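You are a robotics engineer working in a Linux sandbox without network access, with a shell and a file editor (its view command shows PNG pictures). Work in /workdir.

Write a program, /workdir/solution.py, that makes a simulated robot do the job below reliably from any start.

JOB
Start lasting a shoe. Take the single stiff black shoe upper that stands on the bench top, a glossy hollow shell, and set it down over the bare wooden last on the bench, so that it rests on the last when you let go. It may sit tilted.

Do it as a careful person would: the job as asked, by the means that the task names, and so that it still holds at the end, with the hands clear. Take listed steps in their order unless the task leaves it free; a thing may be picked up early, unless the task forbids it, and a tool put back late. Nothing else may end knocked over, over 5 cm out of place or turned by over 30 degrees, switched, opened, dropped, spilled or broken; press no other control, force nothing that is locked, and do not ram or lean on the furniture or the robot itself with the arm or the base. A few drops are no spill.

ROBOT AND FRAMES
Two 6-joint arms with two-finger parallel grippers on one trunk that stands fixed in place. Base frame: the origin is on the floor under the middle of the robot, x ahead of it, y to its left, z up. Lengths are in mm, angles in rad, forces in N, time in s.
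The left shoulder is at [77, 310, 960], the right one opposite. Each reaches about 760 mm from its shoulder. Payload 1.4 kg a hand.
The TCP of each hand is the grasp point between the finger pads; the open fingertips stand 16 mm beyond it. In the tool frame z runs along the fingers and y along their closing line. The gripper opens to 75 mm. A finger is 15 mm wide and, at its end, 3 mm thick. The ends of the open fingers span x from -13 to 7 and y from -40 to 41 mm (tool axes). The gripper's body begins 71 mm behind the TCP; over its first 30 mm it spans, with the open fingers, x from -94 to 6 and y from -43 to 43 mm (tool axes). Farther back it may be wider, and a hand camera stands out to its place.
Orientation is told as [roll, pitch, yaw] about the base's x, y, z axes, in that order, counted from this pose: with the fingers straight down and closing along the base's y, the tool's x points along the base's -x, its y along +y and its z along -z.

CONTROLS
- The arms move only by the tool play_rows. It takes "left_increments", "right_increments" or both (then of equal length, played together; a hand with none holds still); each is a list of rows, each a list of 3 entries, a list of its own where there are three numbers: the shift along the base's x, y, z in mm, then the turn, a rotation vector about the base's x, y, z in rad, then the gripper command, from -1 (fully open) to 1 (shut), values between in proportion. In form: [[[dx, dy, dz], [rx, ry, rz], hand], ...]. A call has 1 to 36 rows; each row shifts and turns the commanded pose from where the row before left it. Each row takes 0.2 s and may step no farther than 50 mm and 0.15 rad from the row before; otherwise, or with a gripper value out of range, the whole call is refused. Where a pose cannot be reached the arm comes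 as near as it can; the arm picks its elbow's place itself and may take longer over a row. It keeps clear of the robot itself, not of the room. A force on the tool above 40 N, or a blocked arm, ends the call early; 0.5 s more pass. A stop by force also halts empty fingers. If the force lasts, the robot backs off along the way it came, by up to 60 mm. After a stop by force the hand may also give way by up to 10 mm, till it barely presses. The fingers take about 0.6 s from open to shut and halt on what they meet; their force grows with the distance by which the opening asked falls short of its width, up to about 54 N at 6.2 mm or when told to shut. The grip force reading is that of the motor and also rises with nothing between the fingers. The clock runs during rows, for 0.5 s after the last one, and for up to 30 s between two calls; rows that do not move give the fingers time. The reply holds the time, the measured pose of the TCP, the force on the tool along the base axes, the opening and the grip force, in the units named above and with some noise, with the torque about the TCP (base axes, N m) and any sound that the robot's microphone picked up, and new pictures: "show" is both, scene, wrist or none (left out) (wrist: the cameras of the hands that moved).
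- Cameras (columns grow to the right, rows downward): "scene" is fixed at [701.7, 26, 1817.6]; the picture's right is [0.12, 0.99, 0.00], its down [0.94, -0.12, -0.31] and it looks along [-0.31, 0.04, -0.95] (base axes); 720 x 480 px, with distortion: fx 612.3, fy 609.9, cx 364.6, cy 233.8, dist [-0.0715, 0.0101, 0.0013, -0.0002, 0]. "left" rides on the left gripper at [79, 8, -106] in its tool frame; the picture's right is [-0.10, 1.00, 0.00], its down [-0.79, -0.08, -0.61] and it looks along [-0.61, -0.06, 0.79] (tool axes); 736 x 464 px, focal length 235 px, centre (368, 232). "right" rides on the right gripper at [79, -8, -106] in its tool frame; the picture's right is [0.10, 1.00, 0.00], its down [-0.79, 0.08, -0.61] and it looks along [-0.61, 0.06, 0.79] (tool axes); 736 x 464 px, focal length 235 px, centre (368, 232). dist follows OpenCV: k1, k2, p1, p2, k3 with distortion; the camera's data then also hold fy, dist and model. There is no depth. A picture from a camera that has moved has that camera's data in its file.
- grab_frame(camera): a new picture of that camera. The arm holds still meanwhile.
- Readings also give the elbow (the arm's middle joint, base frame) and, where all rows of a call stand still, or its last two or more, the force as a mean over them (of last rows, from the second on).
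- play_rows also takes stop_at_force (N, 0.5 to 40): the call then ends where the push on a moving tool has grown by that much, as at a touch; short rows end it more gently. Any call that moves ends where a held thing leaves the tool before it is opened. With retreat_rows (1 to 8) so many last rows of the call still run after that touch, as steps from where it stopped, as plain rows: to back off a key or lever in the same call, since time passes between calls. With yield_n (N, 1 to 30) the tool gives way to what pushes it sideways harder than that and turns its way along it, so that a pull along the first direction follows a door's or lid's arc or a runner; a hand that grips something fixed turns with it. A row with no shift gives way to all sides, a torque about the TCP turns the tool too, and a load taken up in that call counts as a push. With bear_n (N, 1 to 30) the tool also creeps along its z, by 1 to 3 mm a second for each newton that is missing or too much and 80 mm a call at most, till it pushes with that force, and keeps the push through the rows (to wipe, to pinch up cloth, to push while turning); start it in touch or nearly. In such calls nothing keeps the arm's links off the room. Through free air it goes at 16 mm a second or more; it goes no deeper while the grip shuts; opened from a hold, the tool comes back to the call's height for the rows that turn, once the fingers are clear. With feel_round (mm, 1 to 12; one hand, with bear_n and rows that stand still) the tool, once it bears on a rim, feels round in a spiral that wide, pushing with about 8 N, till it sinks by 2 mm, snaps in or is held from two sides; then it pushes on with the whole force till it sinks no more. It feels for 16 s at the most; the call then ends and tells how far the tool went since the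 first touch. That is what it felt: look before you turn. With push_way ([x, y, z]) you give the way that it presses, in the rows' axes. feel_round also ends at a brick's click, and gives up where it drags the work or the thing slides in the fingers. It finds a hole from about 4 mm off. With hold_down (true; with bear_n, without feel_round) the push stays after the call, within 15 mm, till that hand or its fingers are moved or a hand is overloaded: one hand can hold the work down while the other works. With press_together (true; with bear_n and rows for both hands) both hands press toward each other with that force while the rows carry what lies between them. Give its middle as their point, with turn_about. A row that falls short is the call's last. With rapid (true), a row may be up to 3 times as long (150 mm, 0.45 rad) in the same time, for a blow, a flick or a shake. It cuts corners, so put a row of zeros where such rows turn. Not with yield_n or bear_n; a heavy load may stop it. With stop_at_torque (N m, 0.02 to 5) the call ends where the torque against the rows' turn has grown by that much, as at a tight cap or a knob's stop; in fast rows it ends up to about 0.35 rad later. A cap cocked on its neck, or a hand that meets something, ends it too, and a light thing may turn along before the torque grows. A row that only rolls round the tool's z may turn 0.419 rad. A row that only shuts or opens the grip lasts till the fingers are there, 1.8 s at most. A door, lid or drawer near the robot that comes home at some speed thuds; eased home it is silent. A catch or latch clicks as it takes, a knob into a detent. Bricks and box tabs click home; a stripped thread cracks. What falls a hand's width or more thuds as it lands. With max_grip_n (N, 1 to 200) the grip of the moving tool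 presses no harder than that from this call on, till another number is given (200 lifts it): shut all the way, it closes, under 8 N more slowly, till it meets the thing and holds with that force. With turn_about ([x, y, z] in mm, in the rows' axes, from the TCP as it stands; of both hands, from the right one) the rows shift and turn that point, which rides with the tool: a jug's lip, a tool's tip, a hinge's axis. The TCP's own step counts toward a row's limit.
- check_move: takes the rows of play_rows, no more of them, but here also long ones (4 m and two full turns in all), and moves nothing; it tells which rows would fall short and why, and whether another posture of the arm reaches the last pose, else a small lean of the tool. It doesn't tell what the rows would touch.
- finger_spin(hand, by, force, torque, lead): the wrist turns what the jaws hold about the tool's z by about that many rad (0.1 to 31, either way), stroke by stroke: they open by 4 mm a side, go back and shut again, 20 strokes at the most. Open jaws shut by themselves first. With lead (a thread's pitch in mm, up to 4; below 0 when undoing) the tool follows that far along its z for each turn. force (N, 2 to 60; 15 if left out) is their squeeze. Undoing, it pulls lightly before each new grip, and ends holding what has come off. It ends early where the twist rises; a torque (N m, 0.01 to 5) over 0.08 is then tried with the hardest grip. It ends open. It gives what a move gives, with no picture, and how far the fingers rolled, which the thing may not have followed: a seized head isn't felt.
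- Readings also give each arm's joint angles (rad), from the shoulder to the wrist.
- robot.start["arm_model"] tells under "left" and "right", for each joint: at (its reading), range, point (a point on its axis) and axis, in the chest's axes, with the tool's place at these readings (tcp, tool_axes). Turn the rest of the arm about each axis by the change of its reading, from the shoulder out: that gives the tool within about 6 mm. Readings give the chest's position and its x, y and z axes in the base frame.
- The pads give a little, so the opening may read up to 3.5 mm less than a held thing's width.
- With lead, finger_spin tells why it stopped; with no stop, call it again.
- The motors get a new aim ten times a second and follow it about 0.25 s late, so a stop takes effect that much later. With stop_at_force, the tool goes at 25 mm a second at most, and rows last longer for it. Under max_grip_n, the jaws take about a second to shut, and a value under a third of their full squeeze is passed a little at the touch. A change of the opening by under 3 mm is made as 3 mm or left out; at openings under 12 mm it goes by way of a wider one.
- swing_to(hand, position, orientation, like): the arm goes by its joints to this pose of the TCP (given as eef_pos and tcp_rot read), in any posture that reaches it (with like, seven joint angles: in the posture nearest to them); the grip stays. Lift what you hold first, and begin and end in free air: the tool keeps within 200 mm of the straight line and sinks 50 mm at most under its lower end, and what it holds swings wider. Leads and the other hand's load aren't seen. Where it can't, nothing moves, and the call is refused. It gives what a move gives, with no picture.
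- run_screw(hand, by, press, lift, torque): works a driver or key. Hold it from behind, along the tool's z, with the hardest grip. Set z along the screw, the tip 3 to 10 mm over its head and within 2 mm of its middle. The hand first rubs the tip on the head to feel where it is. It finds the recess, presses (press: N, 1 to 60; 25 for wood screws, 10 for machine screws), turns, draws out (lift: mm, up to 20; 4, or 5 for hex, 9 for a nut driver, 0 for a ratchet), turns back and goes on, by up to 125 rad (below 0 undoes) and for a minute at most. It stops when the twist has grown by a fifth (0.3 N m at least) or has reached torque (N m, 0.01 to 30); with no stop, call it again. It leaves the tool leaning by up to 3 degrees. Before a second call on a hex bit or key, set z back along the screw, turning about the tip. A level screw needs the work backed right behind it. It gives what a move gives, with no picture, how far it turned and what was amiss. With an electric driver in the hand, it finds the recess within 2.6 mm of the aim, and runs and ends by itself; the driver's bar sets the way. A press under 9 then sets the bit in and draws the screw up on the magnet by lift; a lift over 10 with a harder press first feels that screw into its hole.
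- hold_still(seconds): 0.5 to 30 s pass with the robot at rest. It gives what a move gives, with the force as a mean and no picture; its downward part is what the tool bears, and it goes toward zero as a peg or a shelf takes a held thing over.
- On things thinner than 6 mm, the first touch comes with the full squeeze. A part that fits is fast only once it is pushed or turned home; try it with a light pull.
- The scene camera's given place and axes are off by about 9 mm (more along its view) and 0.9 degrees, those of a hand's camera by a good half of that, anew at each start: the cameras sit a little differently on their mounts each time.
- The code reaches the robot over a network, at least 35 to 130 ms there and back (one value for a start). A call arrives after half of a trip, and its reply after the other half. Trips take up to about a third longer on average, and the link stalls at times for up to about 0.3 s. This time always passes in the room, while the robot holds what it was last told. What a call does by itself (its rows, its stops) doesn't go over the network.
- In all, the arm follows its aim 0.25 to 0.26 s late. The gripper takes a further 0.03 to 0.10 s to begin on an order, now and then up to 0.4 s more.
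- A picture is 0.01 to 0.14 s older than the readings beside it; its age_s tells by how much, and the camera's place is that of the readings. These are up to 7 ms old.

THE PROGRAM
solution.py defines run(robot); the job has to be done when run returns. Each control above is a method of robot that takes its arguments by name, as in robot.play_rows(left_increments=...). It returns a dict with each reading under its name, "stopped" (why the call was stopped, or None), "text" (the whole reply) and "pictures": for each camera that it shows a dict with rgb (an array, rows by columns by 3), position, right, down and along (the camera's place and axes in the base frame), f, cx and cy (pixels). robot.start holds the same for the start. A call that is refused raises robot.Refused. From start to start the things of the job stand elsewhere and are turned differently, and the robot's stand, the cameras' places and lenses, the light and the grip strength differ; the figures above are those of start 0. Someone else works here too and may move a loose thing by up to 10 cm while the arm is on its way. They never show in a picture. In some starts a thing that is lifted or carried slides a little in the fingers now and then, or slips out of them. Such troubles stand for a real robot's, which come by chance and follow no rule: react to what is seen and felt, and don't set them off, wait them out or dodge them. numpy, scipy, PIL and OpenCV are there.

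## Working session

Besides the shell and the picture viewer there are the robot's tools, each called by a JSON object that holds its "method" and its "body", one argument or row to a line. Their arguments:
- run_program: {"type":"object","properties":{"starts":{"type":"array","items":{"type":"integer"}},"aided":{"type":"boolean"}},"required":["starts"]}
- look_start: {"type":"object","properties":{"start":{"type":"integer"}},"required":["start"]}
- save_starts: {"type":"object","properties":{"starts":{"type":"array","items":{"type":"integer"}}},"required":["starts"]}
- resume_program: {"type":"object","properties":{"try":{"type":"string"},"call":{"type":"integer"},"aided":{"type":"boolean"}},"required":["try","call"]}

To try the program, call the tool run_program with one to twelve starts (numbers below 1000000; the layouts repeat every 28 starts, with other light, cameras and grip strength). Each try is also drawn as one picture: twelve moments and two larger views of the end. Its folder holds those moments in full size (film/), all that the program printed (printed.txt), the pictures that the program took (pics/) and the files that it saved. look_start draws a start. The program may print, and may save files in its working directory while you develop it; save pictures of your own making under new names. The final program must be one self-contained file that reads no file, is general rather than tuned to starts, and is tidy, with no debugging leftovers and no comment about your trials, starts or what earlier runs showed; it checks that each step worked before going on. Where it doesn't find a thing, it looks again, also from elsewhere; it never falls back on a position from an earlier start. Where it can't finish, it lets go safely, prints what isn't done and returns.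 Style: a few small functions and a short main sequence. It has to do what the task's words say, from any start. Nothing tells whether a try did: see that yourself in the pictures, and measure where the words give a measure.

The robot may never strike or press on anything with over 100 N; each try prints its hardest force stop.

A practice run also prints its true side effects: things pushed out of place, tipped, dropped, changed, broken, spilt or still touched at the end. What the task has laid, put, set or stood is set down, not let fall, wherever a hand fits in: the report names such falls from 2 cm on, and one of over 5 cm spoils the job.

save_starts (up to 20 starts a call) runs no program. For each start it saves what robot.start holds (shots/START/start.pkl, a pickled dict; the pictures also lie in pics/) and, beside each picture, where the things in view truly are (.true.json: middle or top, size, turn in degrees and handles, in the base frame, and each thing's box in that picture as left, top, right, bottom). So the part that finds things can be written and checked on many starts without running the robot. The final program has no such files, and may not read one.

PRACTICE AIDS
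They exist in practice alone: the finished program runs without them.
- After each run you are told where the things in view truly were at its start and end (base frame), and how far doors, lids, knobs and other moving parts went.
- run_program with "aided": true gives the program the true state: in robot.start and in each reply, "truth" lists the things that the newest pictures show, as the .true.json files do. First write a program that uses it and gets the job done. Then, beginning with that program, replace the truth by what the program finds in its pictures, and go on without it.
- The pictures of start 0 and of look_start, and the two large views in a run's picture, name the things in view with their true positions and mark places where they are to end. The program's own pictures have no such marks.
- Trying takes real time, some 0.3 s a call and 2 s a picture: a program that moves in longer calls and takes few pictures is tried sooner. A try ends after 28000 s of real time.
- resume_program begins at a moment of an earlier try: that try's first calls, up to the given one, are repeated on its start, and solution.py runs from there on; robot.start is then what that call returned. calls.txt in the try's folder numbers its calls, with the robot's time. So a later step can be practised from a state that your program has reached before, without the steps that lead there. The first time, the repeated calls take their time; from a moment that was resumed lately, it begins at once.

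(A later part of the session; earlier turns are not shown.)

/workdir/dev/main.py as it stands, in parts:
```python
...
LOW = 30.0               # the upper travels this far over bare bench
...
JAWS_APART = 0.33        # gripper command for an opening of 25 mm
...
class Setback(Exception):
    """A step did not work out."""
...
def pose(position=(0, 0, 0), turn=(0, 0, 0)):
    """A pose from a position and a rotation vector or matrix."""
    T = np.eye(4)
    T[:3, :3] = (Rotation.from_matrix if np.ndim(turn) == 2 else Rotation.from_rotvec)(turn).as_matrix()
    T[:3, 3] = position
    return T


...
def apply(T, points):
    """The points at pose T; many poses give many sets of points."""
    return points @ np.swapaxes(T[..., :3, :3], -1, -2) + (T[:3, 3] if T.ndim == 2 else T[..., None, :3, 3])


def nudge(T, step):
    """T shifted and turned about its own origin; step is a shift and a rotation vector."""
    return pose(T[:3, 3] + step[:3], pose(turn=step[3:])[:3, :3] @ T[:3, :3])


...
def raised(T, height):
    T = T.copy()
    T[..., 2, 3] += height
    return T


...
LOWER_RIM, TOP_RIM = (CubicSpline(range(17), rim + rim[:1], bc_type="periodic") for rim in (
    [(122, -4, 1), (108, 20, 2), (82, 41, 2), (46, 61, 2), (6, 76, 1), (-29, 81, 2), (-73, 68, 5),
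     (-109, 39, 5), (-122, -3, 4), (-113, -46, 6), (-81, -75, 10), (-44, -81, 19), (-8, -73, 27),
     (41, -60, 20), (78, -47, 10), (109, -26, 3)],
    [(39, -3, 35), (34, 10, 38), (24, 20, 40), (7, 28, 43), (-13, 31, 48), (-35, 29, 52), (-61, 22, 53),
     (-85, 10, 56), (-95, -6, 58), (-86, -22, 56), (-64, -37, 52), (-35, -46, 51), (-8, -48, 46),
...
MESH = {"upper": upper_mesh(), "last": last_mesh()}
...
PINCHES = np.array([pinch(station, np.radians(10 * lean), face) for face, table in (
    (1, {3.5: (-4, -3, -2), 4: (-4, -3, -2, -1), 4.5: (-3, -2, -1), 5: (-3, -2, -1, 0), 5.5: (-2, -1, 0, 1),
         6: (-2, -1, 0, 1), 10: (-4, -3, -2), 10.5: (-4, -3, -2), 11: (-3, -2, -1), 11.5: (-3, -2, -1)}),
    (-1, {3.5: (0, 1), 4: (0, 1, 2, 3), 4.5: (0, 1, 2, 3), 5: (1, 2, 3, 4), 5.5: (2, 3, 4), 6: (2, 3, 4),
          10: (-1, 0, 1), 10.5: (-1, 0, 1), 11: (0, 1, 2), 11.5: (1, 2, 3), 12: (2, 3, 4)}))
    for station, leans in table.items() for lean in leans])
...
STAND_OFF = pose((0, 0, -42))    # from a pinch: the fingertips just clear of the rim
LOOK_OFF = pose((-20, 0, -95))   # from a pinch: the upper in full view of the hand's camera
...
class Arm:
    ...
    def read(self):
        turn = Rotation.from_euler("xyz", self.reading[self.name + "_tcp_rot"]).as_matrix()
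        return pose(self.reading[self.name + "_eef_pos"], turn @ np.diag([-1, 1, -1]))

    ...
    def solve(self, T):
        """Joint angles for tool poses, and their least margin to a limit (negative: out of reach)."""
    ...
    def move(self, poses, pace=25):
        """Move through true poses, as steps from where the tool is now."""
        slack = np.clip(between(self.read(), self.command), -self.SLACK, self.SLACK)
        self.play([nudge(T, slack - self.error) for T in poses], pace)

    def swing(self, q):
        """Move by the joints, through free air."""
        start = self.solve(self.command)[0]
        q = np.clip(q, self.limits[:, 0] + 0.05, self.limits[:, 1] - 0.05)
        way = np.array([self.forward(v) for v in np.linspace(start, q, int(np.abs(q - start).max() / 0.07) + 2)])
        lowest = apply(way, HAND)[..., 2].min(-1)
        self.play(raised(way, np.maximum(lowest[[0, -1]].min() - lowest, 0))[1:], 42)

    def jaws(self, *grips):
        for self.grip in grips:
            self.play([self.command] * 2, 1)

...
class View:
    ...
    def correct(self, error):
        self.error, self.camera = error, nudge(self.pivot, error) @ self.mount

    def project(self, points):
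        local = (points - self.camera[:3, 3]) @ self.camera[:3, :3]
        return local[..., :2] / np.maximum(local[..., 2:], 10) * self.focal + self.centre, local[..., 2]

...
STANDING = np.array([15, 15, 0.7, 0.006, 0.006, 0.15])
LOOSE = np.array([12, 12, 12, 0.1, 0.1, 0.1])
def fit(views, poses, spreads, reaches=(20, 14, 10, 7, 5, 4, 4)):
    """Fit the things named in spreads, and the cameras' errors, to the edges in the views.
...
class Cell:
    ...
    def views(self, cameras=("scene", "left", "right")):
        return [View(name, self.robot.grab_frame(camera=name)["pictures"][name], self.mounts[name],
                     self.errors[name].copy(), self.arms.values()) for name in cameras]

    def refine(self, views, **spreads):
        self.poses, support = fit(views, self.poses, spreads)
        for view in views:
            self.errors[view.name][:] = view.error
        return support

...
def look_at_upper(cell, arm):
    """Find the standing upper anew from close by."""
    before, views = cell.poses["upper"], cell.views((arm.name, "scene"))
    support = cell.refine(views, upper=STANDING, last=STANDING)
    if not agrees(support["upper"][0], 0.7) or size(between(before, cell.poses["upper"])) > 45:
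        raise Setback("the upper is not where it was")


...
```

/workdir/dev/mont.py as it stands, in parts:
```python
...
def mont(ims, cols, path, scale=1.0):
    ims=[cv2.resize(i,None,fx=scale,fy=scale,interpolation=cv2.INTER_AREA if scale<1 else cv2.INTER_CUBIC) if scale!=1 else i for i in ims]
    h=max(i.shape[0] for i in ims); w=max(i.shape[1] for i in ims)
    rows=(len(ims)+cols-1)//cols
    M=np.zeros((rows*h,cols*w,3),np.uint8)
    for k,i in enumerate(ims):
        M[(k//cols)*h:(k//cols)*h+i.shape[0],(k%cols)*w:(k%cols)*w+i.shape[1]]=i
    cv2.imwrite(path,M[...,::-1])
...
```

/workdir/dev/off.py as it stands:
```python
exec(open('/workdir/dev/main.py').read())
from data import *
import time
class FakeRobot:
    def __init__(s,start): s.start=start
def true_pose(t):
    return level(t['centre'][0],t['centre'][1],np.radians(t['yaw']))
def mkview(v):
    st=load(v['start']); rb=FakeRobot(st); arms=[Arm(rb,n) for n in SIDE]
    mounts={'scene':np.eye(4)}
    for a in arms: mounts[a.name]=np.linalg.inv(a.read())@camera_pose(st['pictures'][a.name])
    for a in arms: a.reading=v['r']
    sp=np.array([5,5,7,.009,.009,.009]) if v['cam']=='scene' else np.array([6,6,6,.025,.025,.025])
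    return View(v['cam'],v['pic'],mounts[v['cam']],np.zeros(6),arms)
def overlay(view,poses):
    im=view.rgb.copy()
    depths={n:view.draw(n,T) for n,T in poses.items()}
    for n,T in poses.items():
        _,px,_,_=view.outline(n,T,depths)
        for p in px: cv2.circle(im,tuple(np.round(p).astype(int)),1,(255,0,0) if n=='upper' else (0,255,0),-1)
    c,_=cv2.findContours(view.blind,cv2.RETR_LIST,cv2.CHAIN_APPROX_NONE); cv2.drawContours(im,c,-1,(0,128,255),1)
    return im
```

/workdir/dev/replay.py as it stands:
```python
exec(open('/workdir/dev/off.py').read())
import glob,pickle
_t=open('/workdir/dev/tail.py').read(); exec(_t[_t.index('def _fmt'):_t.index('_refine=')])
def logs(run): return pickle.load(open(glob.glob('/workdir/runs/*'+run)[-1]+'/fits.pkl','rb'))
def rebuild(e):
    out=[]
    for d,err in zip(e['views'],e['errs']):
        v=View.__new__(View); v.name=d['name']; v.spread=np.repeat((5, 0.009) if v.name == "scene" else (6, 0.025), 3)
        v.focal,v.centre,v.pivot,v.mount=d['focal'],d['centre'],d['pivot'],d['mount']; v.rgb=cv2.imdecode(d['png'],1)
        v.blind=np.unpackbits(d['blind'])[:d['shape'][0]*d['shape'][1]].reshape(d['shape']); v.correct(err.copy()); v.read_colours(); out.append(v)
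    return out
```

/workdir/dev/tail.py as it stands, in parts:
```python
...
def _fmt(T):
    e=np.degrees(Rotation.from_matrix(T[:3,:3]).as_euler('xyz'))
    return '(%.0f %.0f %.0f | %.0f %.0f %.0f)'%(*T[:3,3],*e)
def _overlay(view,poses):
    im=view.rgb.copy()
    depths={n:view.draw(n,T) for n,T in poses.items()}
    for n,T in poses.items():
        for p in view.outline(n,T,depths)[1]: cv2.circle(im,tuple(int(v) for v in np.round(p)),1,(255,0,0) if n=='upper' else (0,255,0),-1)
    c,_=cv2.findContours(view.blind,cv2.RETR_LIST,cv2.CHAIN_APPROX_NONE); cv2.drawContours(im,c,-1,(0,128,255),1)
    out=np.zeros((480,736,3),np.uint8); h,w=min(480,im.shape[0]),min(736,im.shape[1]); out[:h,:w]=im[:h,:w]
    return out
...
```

View /workdir/dev/a.png

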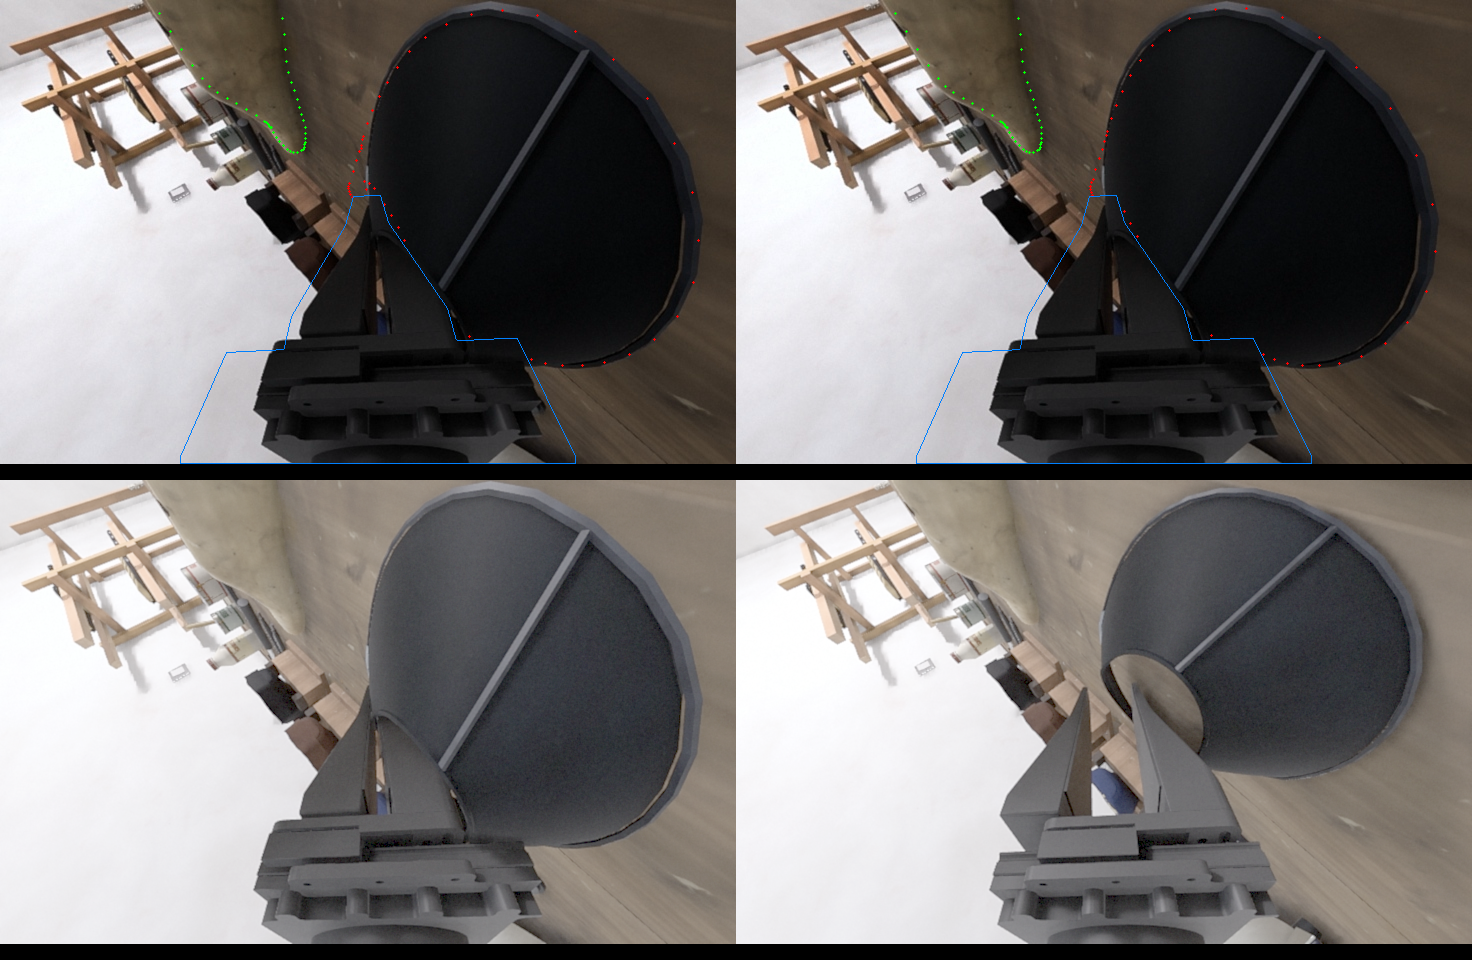

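```bash
cd /workdir/dev; cat > t.py <<'E'
exec(open('replay.py').read())
L=logs('009_start17'); e=L[3]; ims=[]
V=rebuild(e); v=V[0]
print('pivot3',_fmt(L[2]['views'][0]['pivot']),'pivot4',_fmt(v.pivot),'before',_fmt(e['before']['upper']))
for a in range(0,360,60):
    R=pose(turn=np.radians(4)*np.array([np.cos(np.radians(a)),np.sin(np.radians(a)),0]))[:3,:3]@pose(turn=(0,0,np.radians(-12)))[:3,:3]
    T=pose(np.array([453,164,848.])-R@[0,0,29],R)
    print(a,_fmt(np.linalg.inv(T)@v.camera),apply(T,MESH['upper'])[...,2].min().round(),apply(T,MESH['upper'])[...,2].max().round(),v.project(apply(T,np.array([TOP_RIM(8),LOWER_RIM(8)])))[0].round().tolist())
    ims.append(_overlay(v,{'upper':T}))
mont(ims,3,'a.png',0.7)
E
python3 t.py; cat /workdir/runs/009_start17/pics/022_left.json; cat /workdir/runs/009_start17/pics/014_left.json
```

```text
pivot3 (411 162 875 | -125 14 -161) pivot4 (421 127 869 | -126 13 -161) before (452 167 819 | -1 1 -17)
0 (-142 -11 82 | 114 54 95) 818.0 878.0 [[462.0, 269.0], [800.0, 44.0]]
60 (-145 -13 74 | 109 51 91) 812.0 883.0 [[447.0, 292.0], [792.0, 48.0]]
120 (-144 -17 75 | 111 47 92) 814.0 882.0 [[459.0, 297.0], [781.0, 41.0]]
180 (-141 -18 84 | 116 46 96) 815.0 876.0 [[485.0, 277.0], [774.0, 31.0]]
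240 (-138 -16 92 | 121 48 99) 815.0 871.0 [[499.0, 254.0], [777.0, 32.0]]
300 (-139 -12 91 | 120 52 99) 816.0 872.0 [[488.0, 251.0], [791.0, 38.0]]
{"position": [305.7, 184.1, 905.4], "right": [0.0756, 0.639, -0.7655], "down": [0.4879, 0.6459, 0.5872], "along": [0.8696, -0.4179, -0.2629], "f": 235.1, "cx": 368.0, "cy": 232.0, "age_s": 0.092}{"position": [295.6, 219.6, 907.3], "right": [0.0978, 0.6317, -0.7691], "down": [0.4745, 0.6497, 0.594], "along": [0.8748, -0.423, -0.2363], "f": 235.1, "cx": 368.0, "cy": 232.0, "age_s": 0.091}
```

View /workdir/dev/a.png

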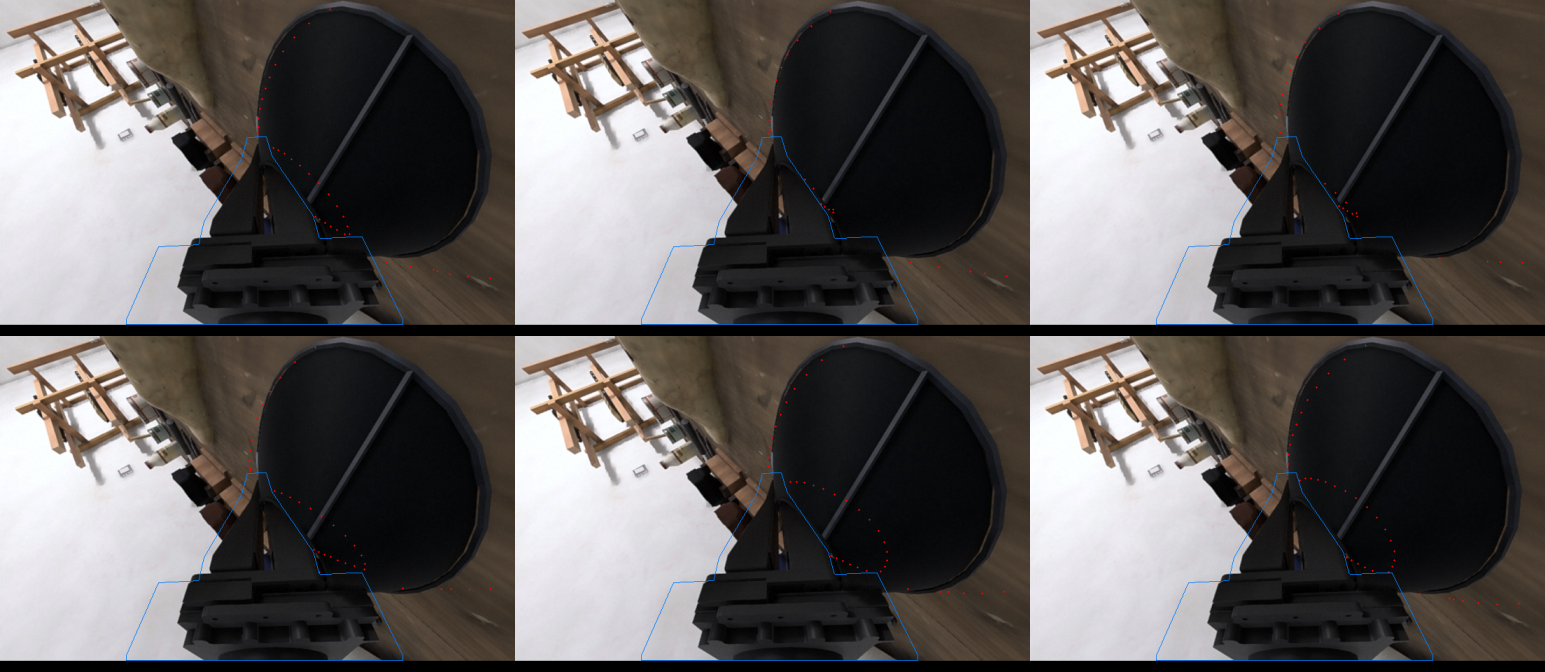

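```bash
cd /workdir/dev; cat > t.py <<'E'
exec(open('replay.py').read())
from scipy.optimize import least_squares
L=logs('009_start17'); e=L[3]; ims=[]
V=rebuild(e); v=V[0]
top=np.array([(378,232),(392,235),(420,258),(441,290),(458,318)]); low=np.array([(370,150),(385,85),(420,28),(490,5),(560,25),(640,88),(690,165),(700,230),(680,300),(640,350),(580,366)])
seam=np.array([(443,288),(590,44)])
s=np.linspace(0,16,1600)
def res(p,T0):
    T=nudge(T0,p*[1,1,1,.01,.01,.01]); r=[]
    for P,C in ((top,TOP_RIM),(low,LOWER_RIM)):
        px,d=v.project(apply(T,C(s))); r+=list(np.linalg.norm(P[:,None]-px,axis=2).min(1))
    r+=list((v.project(apply(T,np.array([TOP_RIM(8),LOWER_RIM(8)])))[0]-seam).ravel()*0.3)
    return np.array(r)
rng=np.random.default_rng(0); out=[]
for k in range(30):
    T0=nudge(e['before']['upper'],rng.normal(size=6)*[10,10,10,.2,.2,.2]); o=least_squares(res,np.zeros(6),args=(T0,),diff_step=None,x_scale=1,max_nfev=60)
    out.append((o.cost,nudge(T0,o.x*[1,1,1,.01,.01,.01]),o.fun))
out.sort(key=lambda o:o[0])
for c,T,f in out[:3]: print(round(c),_fmt(T),_fmt(np.linalg.inv(T)@nudge(v.pivot,v.error)),_fmt(np.linalg.inv(T)@v.camera),f.round())
E
python3 t.py; python3 - <<'E'
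import cv2,numpy as np
im=cv2.imread('/workdir/runs/009_start17/pics/022_left.png'); a=(255*(im/255.)**0.45).astype(np.uint8)[:400,330:730]
b=cv2.imread('/workdir/runs/009_start17/pics/023_right.png'); b=(255*(b/255.)**0.6).astype(np.uint8)[70:230,390:550]
cv2.imwrite('/workdir/dev/a.png',np.hstack([cv2.resize(a,(800,800),interpolation=cv2.INTER_CUBIC),cv2.resize(b,(800,800),interpolation=cv2.INTER_CUBIC)]))
E
```

```text
908 (461 154 807 | 9 6 -5) (-39 -26 58 | -115 14 -154) (-160 25 75 | 103 58 79) [  4.   4.   1.   6.  19.   3.   1.   4.   6.   6.   1.   2.   7.   8.
   5.  15. -18. -24.  -2.  -0.]
908 (461 154 807 | 9 6 -5) (-39 -26 58 | -115 14 -154) (-160 25 75 | 103 58 79) [  4.   4.   1.   6.  19.   3.   1.   4.   6.   6.   1.   2.   7.   8.
   5.  15. -18. -24.  -2.  -0.]
908 (461 153 807 | 9 6 -5) (-39 -26 58 | -115 14 -154) (-161 25 75 | 103 58 79) [  4.   4.   1.   6.  20.   3.   1.   4.   6.   6.   1.   2.   7.   8.
   5.  15. -17. -24.  -2.   0.]
```

View /workdir/dev/a.png

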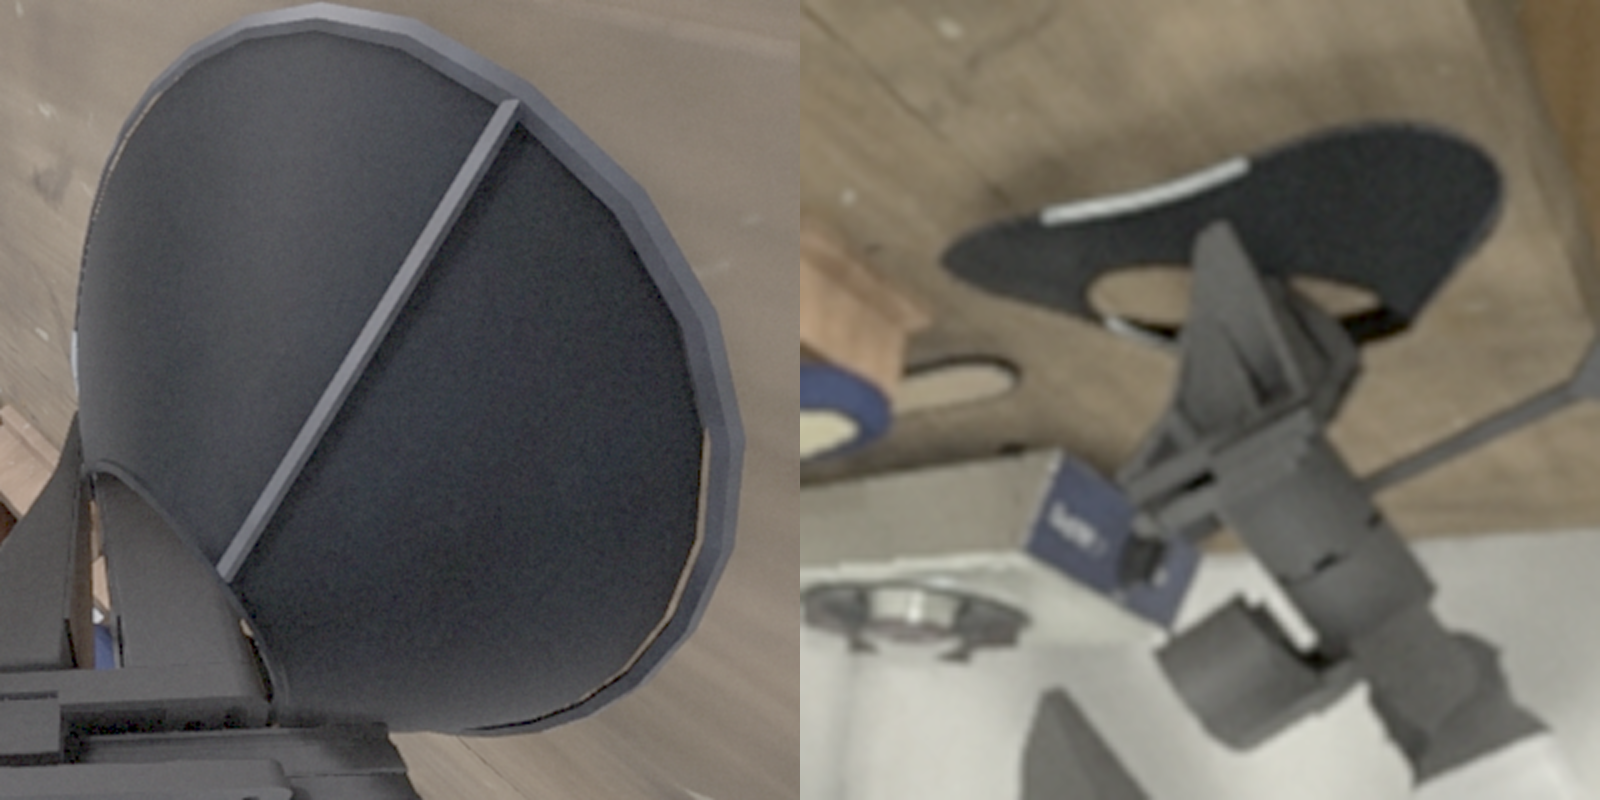

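```bash
cd /workdir/dev; cat > t.py <<'E'
exec(open('replay.py').read())
L=logs('009_start17'); ims=[]
s=np.linspace(0,16,400)
for e in L[1:4]:
    v=rebuild(e)[0]; T=e['after']['upper']; v.correct(e['views'][0]['error'])
    if e['n']==4:
        R=pose(turn=np.radians(4)*np.array([.5,.87,0]))[:3,:3]@pose(turn=(0,0,np.radians(-12)))[:3,:3]; T=pose(np.array([453,164,848.])-R@[0,0,29],R); v.correct(e['errs'][0])
    im=np.ascontiguousarray(np.pad((255*(v.rgb/255.)**0.45).astype(np.uint8),((60,0),(0,160),(0,0))))
    for C in (TOP_RIM,LOWER_RIM):
        px,d=v.project(apply(T,C(s))); cv2.polylines(im,[(px+[0,60]).astype(np.int32)],True,(255,0,0),1)
    for k in range(16):
        px,d=v.project(apply(T,np.array([TOP_RIM(k),LOWER_RIM(k)]))); px=(px+[0,60]).astype(np.int32); cv2.polylines(im,[px],False,(0,255,0) if k==8 else (255,255,0),1); cv2.putText(im,'%d'%d[1],tuple(int(a) for a in px[1]),0,0.4,(255,255,255))
    ims.append(im[:,300:])
mont(ims,3,'a.png',1)
E
python3 t.py
```

```text
(no output)
```

View /workdir/dev/a.png

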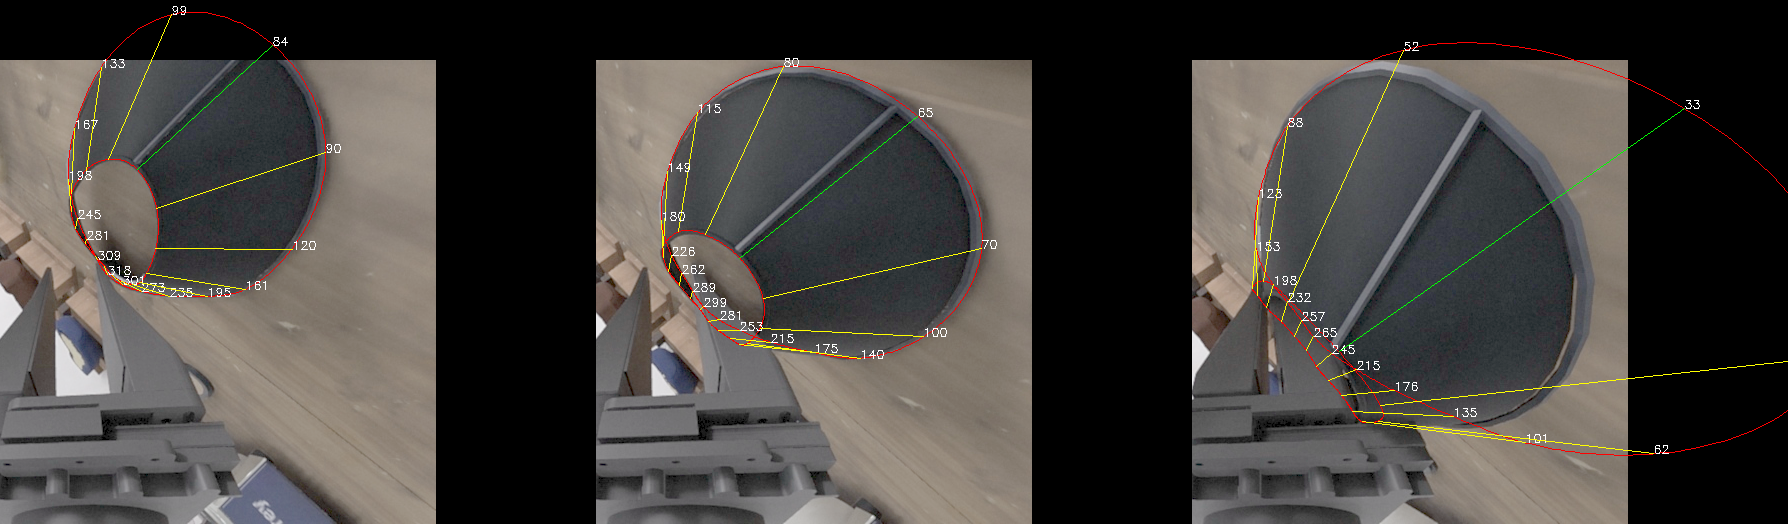

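```bash
cd /workdir/dev; cat > t.py <<'E'
exec(open('replay.py').read())
L=logs('009_start17'); ims=[]; e=L[3]
V=rebuild(e)
for v,d in zip(V,e['views']): v.correct(d['error'])
tool=nudge(V[0].pivot,V[0].error); T=e['after']['upper']; s=np.linspace(0,16,200)
for v in V[1:]:
    c=v.project(tool[:3,3])[0].astype(int); c[0]+=20 if v.name=='right' else 0
    im=cv2.resize((255*(np.pad(v.rgb,((100,100),(100,100),(0,0)))[c[1]:c[1]+200,c[0]:c[0]+200]/255.)**0.6).astype(np.uint8),(800,800),interpolation=cv2.INTER_CUBIC)
    f=lambda P:((v.project(P)[0]-c+100+0.5)*4).astype(np.int32)
    for C in (TOP_RIM,LOWER_RIM): cv2.polylines(im,[f(apply(T,C(s)))],True,(255,0,0),1)
    cv2.polylines(im,[f(np.array([apply(tool,np.array([0,0,16.])),apply(tool,np.array([0,0,-100.]))]))],False,(0,255,0),1)
    cv2.polylines(im,[f(apply(V[0].camera,np.array([[0,0,0],[0,0,50.]])))],False,(255,255,0),1); cv2.circle(im,tuple(int(a) for a in f(V[0].camera[:3,3])),5,(255,255,0),1)
    ims.append(im)
mont(ims,2,'a.png',1)
E
python3 t.py
```

```text
(no output)
```

View /workdir/dev/a.png

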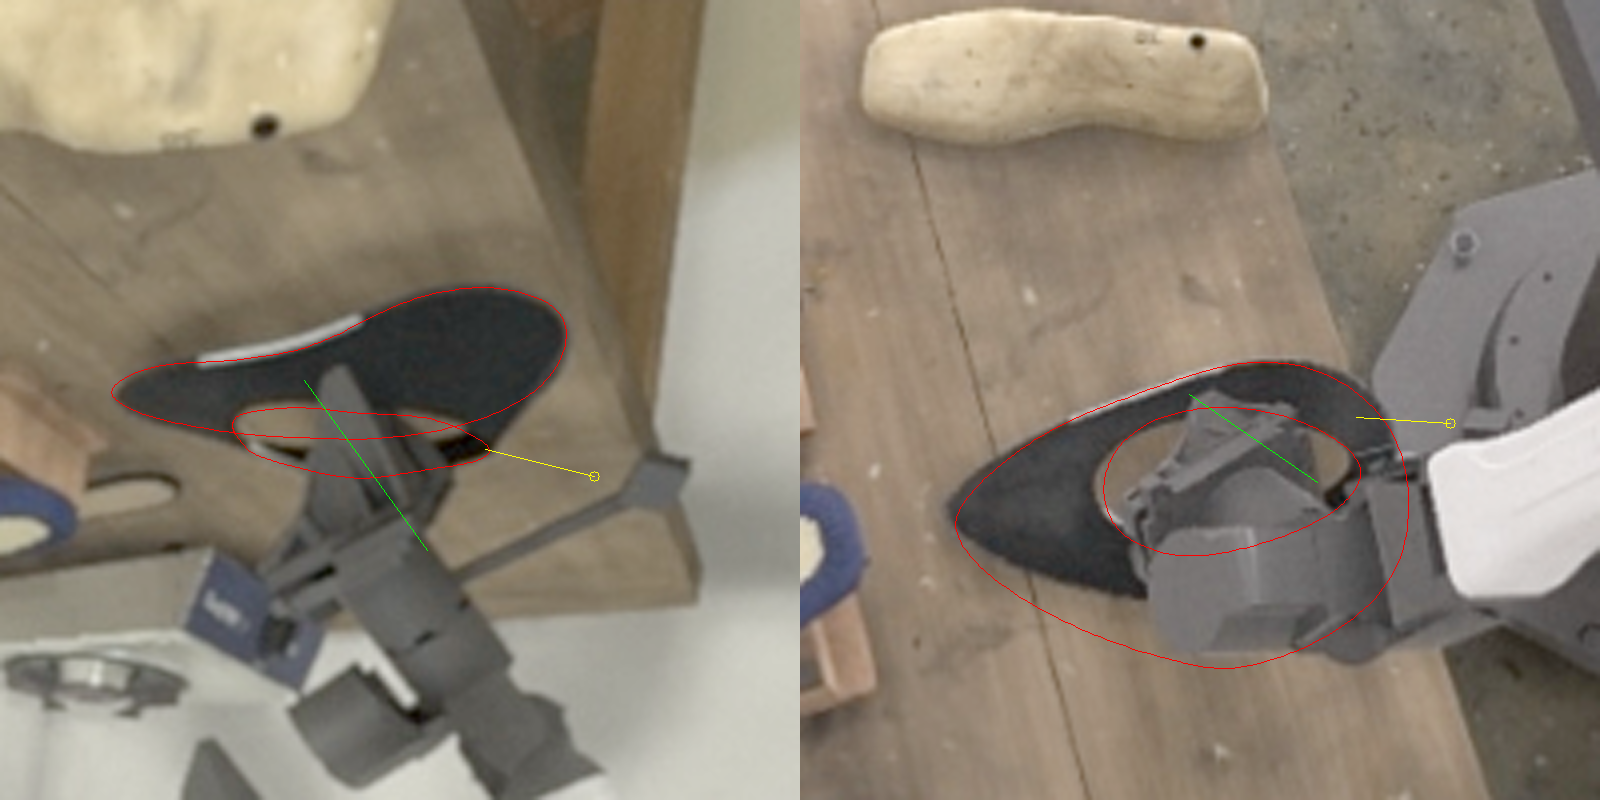

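```bash
cd /workdir/dev; cat > exp.py <<'E'

def pick(cell, arm, load):
    arm.jaws(JAWS_APART)
    arm.swing(arm.solve(raised(cell.poses["upper"] @ load @ LOOK_OFF, 50))[0])
    for back in (LOOK_OFF, STAND_OFF):
        arm.move([cell.poses["upper"] @ load @ back])
        look_at_upper(cell, arm)
    grip = cell.poses["upper"] @ load
    def snap():
        P=dict(cell.poses); E={k:v.copy() for k,v in cell.errors.items()}
        cell.refine(cell.views(('left','right')),upper=STANDING,last=STANDING); print(np.round(arm.error*[1,1,1,57,57,57],1))
        cell.poses=P
        for k in E: cell.errors[k][:]=E[k]
    for b in (-42,-28,-14,0):
        arm.move([grip@pose((0,0,b))], 8); snap()
    arm.jaws(0.66); snap()
    arm.jaws(1,1); snap()
    arm.move([raised(arm.tool(), LOW)], 8); snap()
    raise Setback('end')
E
cat main.py tail.py exp.py > ../solution.py
```

```text
(no output)
```

{"method": "run_program", "body": {
  "starts": [17],
  "aided": true
}}

```text
start 17: the program ran to its end; ended at 26 s after 35 calls; force stops 0; side effects: upper stack is still touched; picture: runs/010_start17/film.png
truly, at the start (base frame, mm): stiffened upper middle [465.0, 171.0, 829.0], turned -16.0 degrees; right-foot square-toed flat last middle [447.0, -105.0, 839.0], turned -22.0 degrees; lasting margin middle [671.0, -148.0, 900.0], its own corners [[740.0, -120.0, 887.0], [622.0, -119.0, 914.0], [622.0, -172.0, 914.0], [740.0, -188.0, 887.0]], 44% lying open; lasting margin middle [671.0, -2.0, 901.0], its own corners [[740.0, 37.0, 887.0], [622.0, 22.0, 915.0], [622.0, -31.0, 916.0], [740.0, -31.0, 887.0]], 49% lying open; bench stove knob middle [650.0, 558.0, 858.0], turned to 0.0 degrees (shut 0.0, open 150.0)
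truly, at the end (base frame, mm): stiffened upper middle [464.0, 169.0, 845.0], turned -16.0 degrees; right-foot square-toed flat last middle [447.0, -105.0, 839.0], turned -22.0 degrees; lasting margin middle [671.0, -2.0, 901.0], its own corners [[740.0, 37.0, 887.0], [622.0, 22.0, 915.0], [622.0, -31.0, 916.0], [740.0, -31.0, 887.0]], 49% lying open; shoe on its last middle [740.0, 149.0, 853.0], turned -180.0 degrees; shoe on its last middle [740.0, -1.0, 853.0], turned -180.0 degrees; lasting margin middle [671.0, -148.0, 900.0], its own corners [[740.0, -120.0, 887.0], [622.0, -119.0, 914.0], [622.0, -172.0, 914.0], [740.0, -188.0, 887.0]], 44% lying open; bound insole middle [750.0, 301.0, 807.0], turned 2.0 degrees; bound insole middle [750.0, 301.0, 802.0], turned 0.0 degrees; shoe on its last middle [740.0, -150.0, 853.0], turned 180.0 degrees
truly, parts that move: bench stove knob turns from 0 (shut) to 150 (open) degrees: 0 at the start, 0 to 0 on the way, 0 at the end
  []
#6 snap<pick U(460 169 800 | -1 -0 -15) L(440 -108 800 | 0 0 -23) rel(-90 262 0 | -1 -0 8) dU 5 dL 5 {'upper': 'l359/387 r554/567', 'last': 'l349/438 r455/466'}
      truth U c[465.0, 171.0, 829.0] yaw -16.0 tilt 0 z[800.0, 858.0] L c[447.0, -105.0, 839.0] yaw -22.0 tilt 0 z[800.0, 878.0] relc [-87. 263.  29.] dyaw 6
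[ 5.1 -4.9 -5.4  0.5  0.7 -0.9]
   . 20.4 move<pick<run l 2 [426.9, 127.6, 850.7] F [-3.6, 1.0, 1.3] w 25.5 0.0  []
#7 snap<pick U(461 168 800 | -0 -0 -15) L(440 -107 800 | 0 0 -24) rel(-92 261 0 | -1 -0 9) dU 6 dL 7 {'upper': 'l258/290 r468/478', 'last': 'l311/431 r412/467'}
      truth U c[466.0, 171.0, 829.0] yaw -16.0 tilt 0 z[800.0, 858.0] L c[447.0, -105.0, 839.0] yaw -22.0 tilt 0 z[800.0, 878.0] relc [-86. 263.  29.] dyaw 6
[ 5.2 -4.7 -5.5  0.5  0.7 -0.7]
   . 21.8 jaws<pick<run l 2 [427.9, 127.4, 851.5] F [-3.0, 0.7, 1.4] w 12.3 0.0  []
#8 snap<pick U(460 168 800 | -0 -0 -17) L(439 -108 800 | 0 0 -25) rel(-95 259 0 | -1 -0 8) dU 2 dL 7 {'upper': 'l309/330 r492/524', 'last': 'l389/431 r433/467'}
      truth U c[466.0, 171.0, 829.0] yaw -16.0 tilt 0 z[800.0, 858.0] L c[447.0, -105.0, 839.0] yaw -22.0 tilt 0 z[800.0, 878.0] relc [-86. 263.  29.] dyaw 6
[ 4.4 -4.5 -5.2  0.7  0.1 -0.9]
   . 23.1 jaws<pick<run l 2 [428.0, 126.6, 852.2] F [-1.3, 1.0, 2.7] w 1.3 59.2  []
   . 24.1 jaws<pick<run l 2 [428.0, 126.6, 852.2] F [-2.3, 0.4, 3.4] w 1.3 59.2  []
#9 snap<pick U(463 164 800 | -0 -0 -10) L(440 -110 800 | 0 0 -22) rel(-82 262 -0 | -1 -0 12) dU 16 dL 9 {'upper': 'l283/350 r544/568', 'last': 'l266/425 r448/492'}
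      truth U c[466.0, 169.0, 827.0] yaw -16.0 tilt 4 z[789.0, 865.0] L c[447.0, -105.0, 839.0] yaw -22.0 tilt 0 z[800.0, 878.0] relc [-85. 261.  27.] dyaw 6
[ 4.5 -4.2 -4.1  0.6  0.8 -1.2]
   . 25.6 move<pick<run l 4 [426.4, 127.0, 872.0] F [0.5, 0.2, -3.1] w 1.3 58.8  []
#10 snap<pick U(460 157 801 | -1 -0 -13) L(440 -122 799 | 0 0 -21) rel(-79 268 1 | -1 -0 8) dU 18 dL 23 {'upper': 'l232/378 r429/556', 'last': 'l255/431 r478/497'}
      truth U c[464.0, 169.0, 845.0] yaw -16.0 tilt 4 z[809.0, 881.0] L c[447.0, -105.0, 839.0] yaw -22.0 tilt 0 z[800.0, 878.0] relc [-87. 260.  45.] dyaw 6
[  3.2  -3.8 -17.7  -2.9   1.5  -2.2]
Traceback (most recent call last):
  File "solution.py", line 679, in run
    try: _run(_Spy(robot))
         ~~~~^^^^^^^^^^^^^
  File "solution.py", line 611, in run
    pick(cell, arm, load)
    ~~~~^^^^^^^^^^^^^^^^^
  File "solution.py", line 700, in pick
    raise Setback('end')
<run_path>.Setback: end
```

```bash
cd /workdir/dev; grep -v '^   \.' ../runs/010_start17/printed.txt | grep -v truth | head -24 | cut -c1-220; cat > t.py <<'E'
exec(open('replay.py').read())
L=logs('010_start17'); ims=[]
s=np.linspace(0,16,400)
for e in [L[k] for k in (3,5,6,7,8,9)]:
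    v=rebuild(e)[0]; T=e['before']['upper']
    im=np.ascontiguousarray(np.pad((255*(v.rgb/255.)**0.45).astype(np.uint8),((60,0),(0,160),(0,0))))
    for C in (TOP_RIM,LOWER_RIM):
        px,d=v.project(apply(T,C(s))); cv2.polylines(im,[(px+[0,60]).astype(np.int32)],True,(255,0,0),1)
    ims.append(im[:,300:])
mont(ims,3,'a.png',1)
E
python3 t.py
```

```text
#1 survey<run U(462 165 800 | -0 0 -16) L(439 -109 800 | 0 0 -22) rel(-81 262 0 | -0 -0 6) dU 62 dL 40 {'upper': 's937/970 l524/527 r838/919', 'last': 's474/601 l549/574 r403/483'}
PLAN left 68 None near/far 335 625
#2 look_at_upper<pick U(459 168 800 | -0 -0 -17) L(439 -104 800 | 0 0 -23) rel(-86 259 0 | -0 -0 6) dU 5 dL 7 {'upper': 'l601/609 s574/596', 'last': 'l434/442 s499/600'}
#3 look_at_upper<pick U(459 167 800 | -0 -0 -17) L(436 -104 800 | 0 0 -23) rel(-86 258 0 | -0 -0 6) dU 1 dL 3 {'upper': 'l515/515 s419/419', 'last': 'l403/443 s467/600'}
#4 snap<pick U(459 169 801 | -1 -0 -15) L(439 -107 800 | 0 0 -23) rel(-90 262 0 | -1 -0 8) dU 4 dL 4 {'upper': 'l490/501 r651/665', 'last': 'l445/459 r450/467'}
[ 4.6 -5.5 -5.5  0.3  0.6 -1.1]
#5 snap<pick U(460 169 800 | -1 -0 -15) L(439 -107 800 | 0 0 -23) rel(-89 263 0 | -1 -0 8) dU 5 dL 4 {'upper': 'l447/460 r633/635', 'last': 'l338/443 r440/467'}
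[ 4.5 -5.1 -4.8  0.4  0.9 -1.1]
#6 snap<pick U(460 169 800 | -1 -0 -15) L(440 -108 800 | 0 0 -23) rel(-90 262 0 | -1 -0 8) dU 5 dL 5 {'upper': 'l359/387 r554/567', 'last': 'l349/438 r455/466'}
[ 5.1 -4.9 -5.4  0.5  0.7 -0.9]
#7 snap<pick U(461 168 800 | -0 -0 -15) L(440 -107 800 | 0 0 -24) rel(-92 261 0 | -1 -0 9) dU 6 dL 7 {'upper': 'l258/290 r468/478', 'last': 'l311/431 r412/467'}
[ 5.2 -4.7 -5.5  0.5  0.7 -0.7]
#8 snap<pick U(460 168 800 | -0 -0 -17) L(439 -108 800 | 0 0 -25) rel(-95 259 0 | -1 -0 8) dU 2 dL 7 {'upper': 'l309/330 r492/524', 'last': 'l389/431 r433/467'}
[ 4.4 -4.5 -5.2  0.7  0.1 -0.9]
#9 snap<pick U(463 164 800 | -0 -0 -10) L(440 -110 800 | 0 0 -22) rel(-82 262 -0 | -1 -0 12) dU 16 dL 9 {'upper': 'l283/350 r544/568', 'last': 'l266/425 r448/492'}
[ 4.5 -4.2 -4.1  0.6  0.8 -1.2]
#10 snap<pick U(460 157 801 | -1 -0 -13) L(440 -122 799 | 0 0 -21) rel(-79 268 1 | -1 -0 8) dU 18 dL 23 {'upper': 'l232/378 r429/556', 'last': 'l255/431 r478/497'}
[  3.2  -3.8 -17.7  -2.9   1.5  -2.2]
Traceback (most recent call last):
  File "solution.py", line 679, in run
    try: _run(_Spy(robot))
         ~~~~^^^^^^^^^^^^^
  File "solution.py", line 611, in run
    pick(cell, arm, load)
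```

View /workdir/dev/a.png

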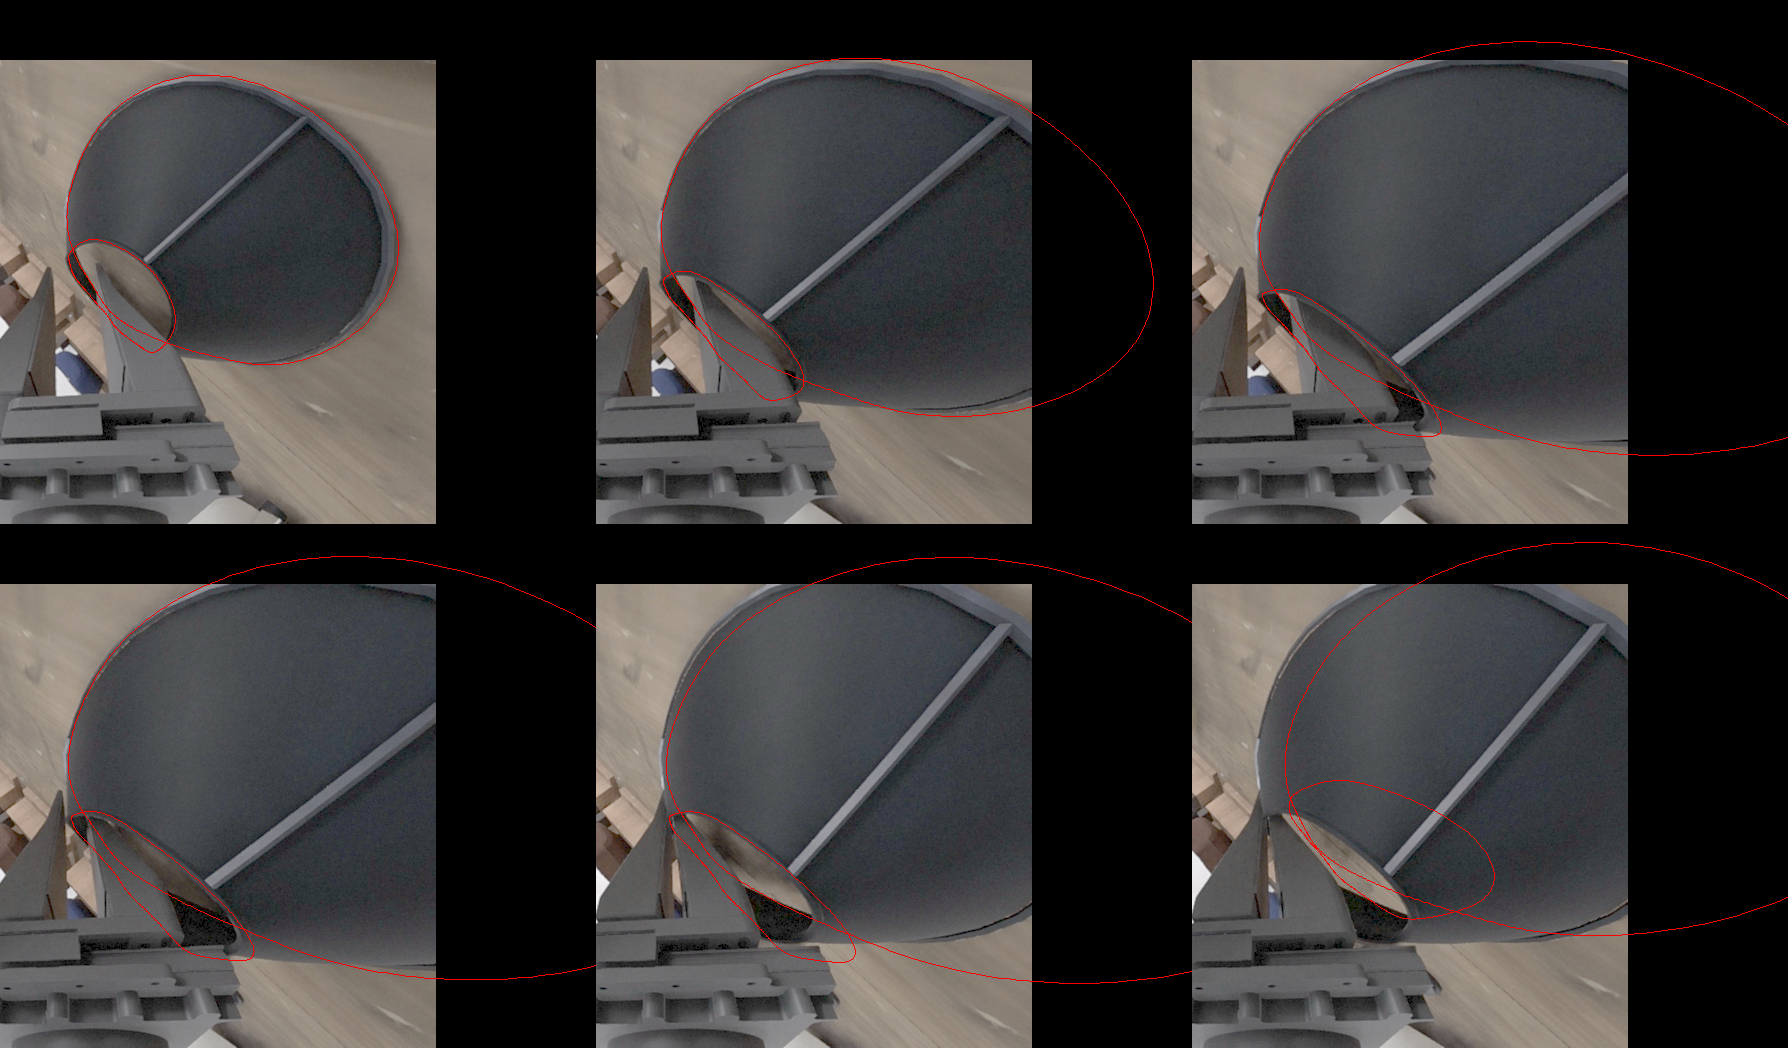

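```bash
cd /workdir/dev; cat > t.py <<'E'
exec(open('replay.py').read())
L=logs('010_start17'); ims=[]
s=np.linspace(0,16,400)
def show(v,T):
    im=np.ascontiguousarray(np.pad((255*(v.rgb/255.)**0.45).astype(np.uint8),((60,0),(0,160),(0,0))))
    for C in (TOP_RIM,LOWER_RIM):
        px,d=v.project(apply(T,C(s))); cv2.polylines(im,[(px+[0,60]).astype(np.int32)],True,(255,0,0),1)
    return im[:,300:]
for e,dz in ((L[8],0),(L[9],20),(logs('009_start17')[3],0)):
    V=rebuild(e); P=dict(e['before']); P['upper']=raised(P['upper'],dz)
    P,sup=fit(V[1:],P,dict(upper=LOOSE,last=STANDING)); print('far',_fmt(P['upper']),sup['upper'].round().tolist())
    ims.append(show(V[0],P['upper']))
    for k in range(2):
        P,sup=fit(V,P,dict(upper=LOOSE,last=STANDING),(30,20,14,10,7,5,4,4)); tool=nudge(V[0].pivot,V[0].error)
        print(_fmt(P['upper']),sup['upper'].round().tolist(),sup['last'].round().tolist(),np.round(V[0].error*[1,1,1,57,57,57],1),_fmt(np.linalg.inv(PINCHES[68])@np.linalg.inv(P['upper'])@tool))
    ims.append(show(V[0],P['upper']))
mont(ims[::2]+ims[1::2],3,'a.png',1)
E
python3 t.py
```

```text
far (462 169 796 | -3 -1 -15) [[483.0, 512.0]]
(464 166 798 | -4 -0 -10) [[211.0, 345.0], [470.0, 493.0]] [[275.0, 420.0], [289.0, 467.0]] [ 5.4 -2.5 -6.5 -0.1  1.3 -1. ] (4 3 -8 | -1 5 4)
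(464 168 798 | -4 -1 -9) [[215.0, 336.0], [488.0, 525.0]] [[283.0, 437.0], [308.0, 478.0]] [ 6.2 -1.1 -6.9 -0.3  1.3 -1. ] (5 3 -8 | -1 6 5)
far (462 171 815 | -3 -0 -15) [[454.0, 483.0]]
(462 166 815 | -4 1 -10) [[262.0, 369.0], [419.0, 442.0]] [[280.0, 434.0], [434.0, 467.0]] [ 4.8 -3.4 -8.  -0.1  1.5 -1.2] (6 2 -7 | -2 5 4)
(462 167 813 | -5 1 -9) [[290.0, 363.0], [401.0, 453.0]] [[290.0, 437.0], [434.0, 466.0]] [ 5.1 -2.9 -9.3 -0.6  1.8 -1.3] (7 2 -8 | -1 6 5)
far (451 167 823 | 0 1 -15) [[435.0, 525.0], [151.0, 263.0]]
(448 166 819 | -0 2 -14) [[136.0, 357.0], [436.0, 533.0], [100.0, 239.0]] [[281.0, 445.0], [407.0, 463.0], [472.0, 601.0]] [ 5.  -6.4 -2.5  1.6  0.5 -1.5] (-4 -1 -4 | 1 2 2)
(446 166 819 | -1 2 -15) [[138.0, 364.0], [418.0, 513.0], [131.0, 249.0]] [[320.0, 446.0], [389.0, 463.0], [463.0, 601.0]] [ 5.  -6.9 -2.1  1.8  0.5 -1.5] (-6 -2 -2 | -0 1 2)
```

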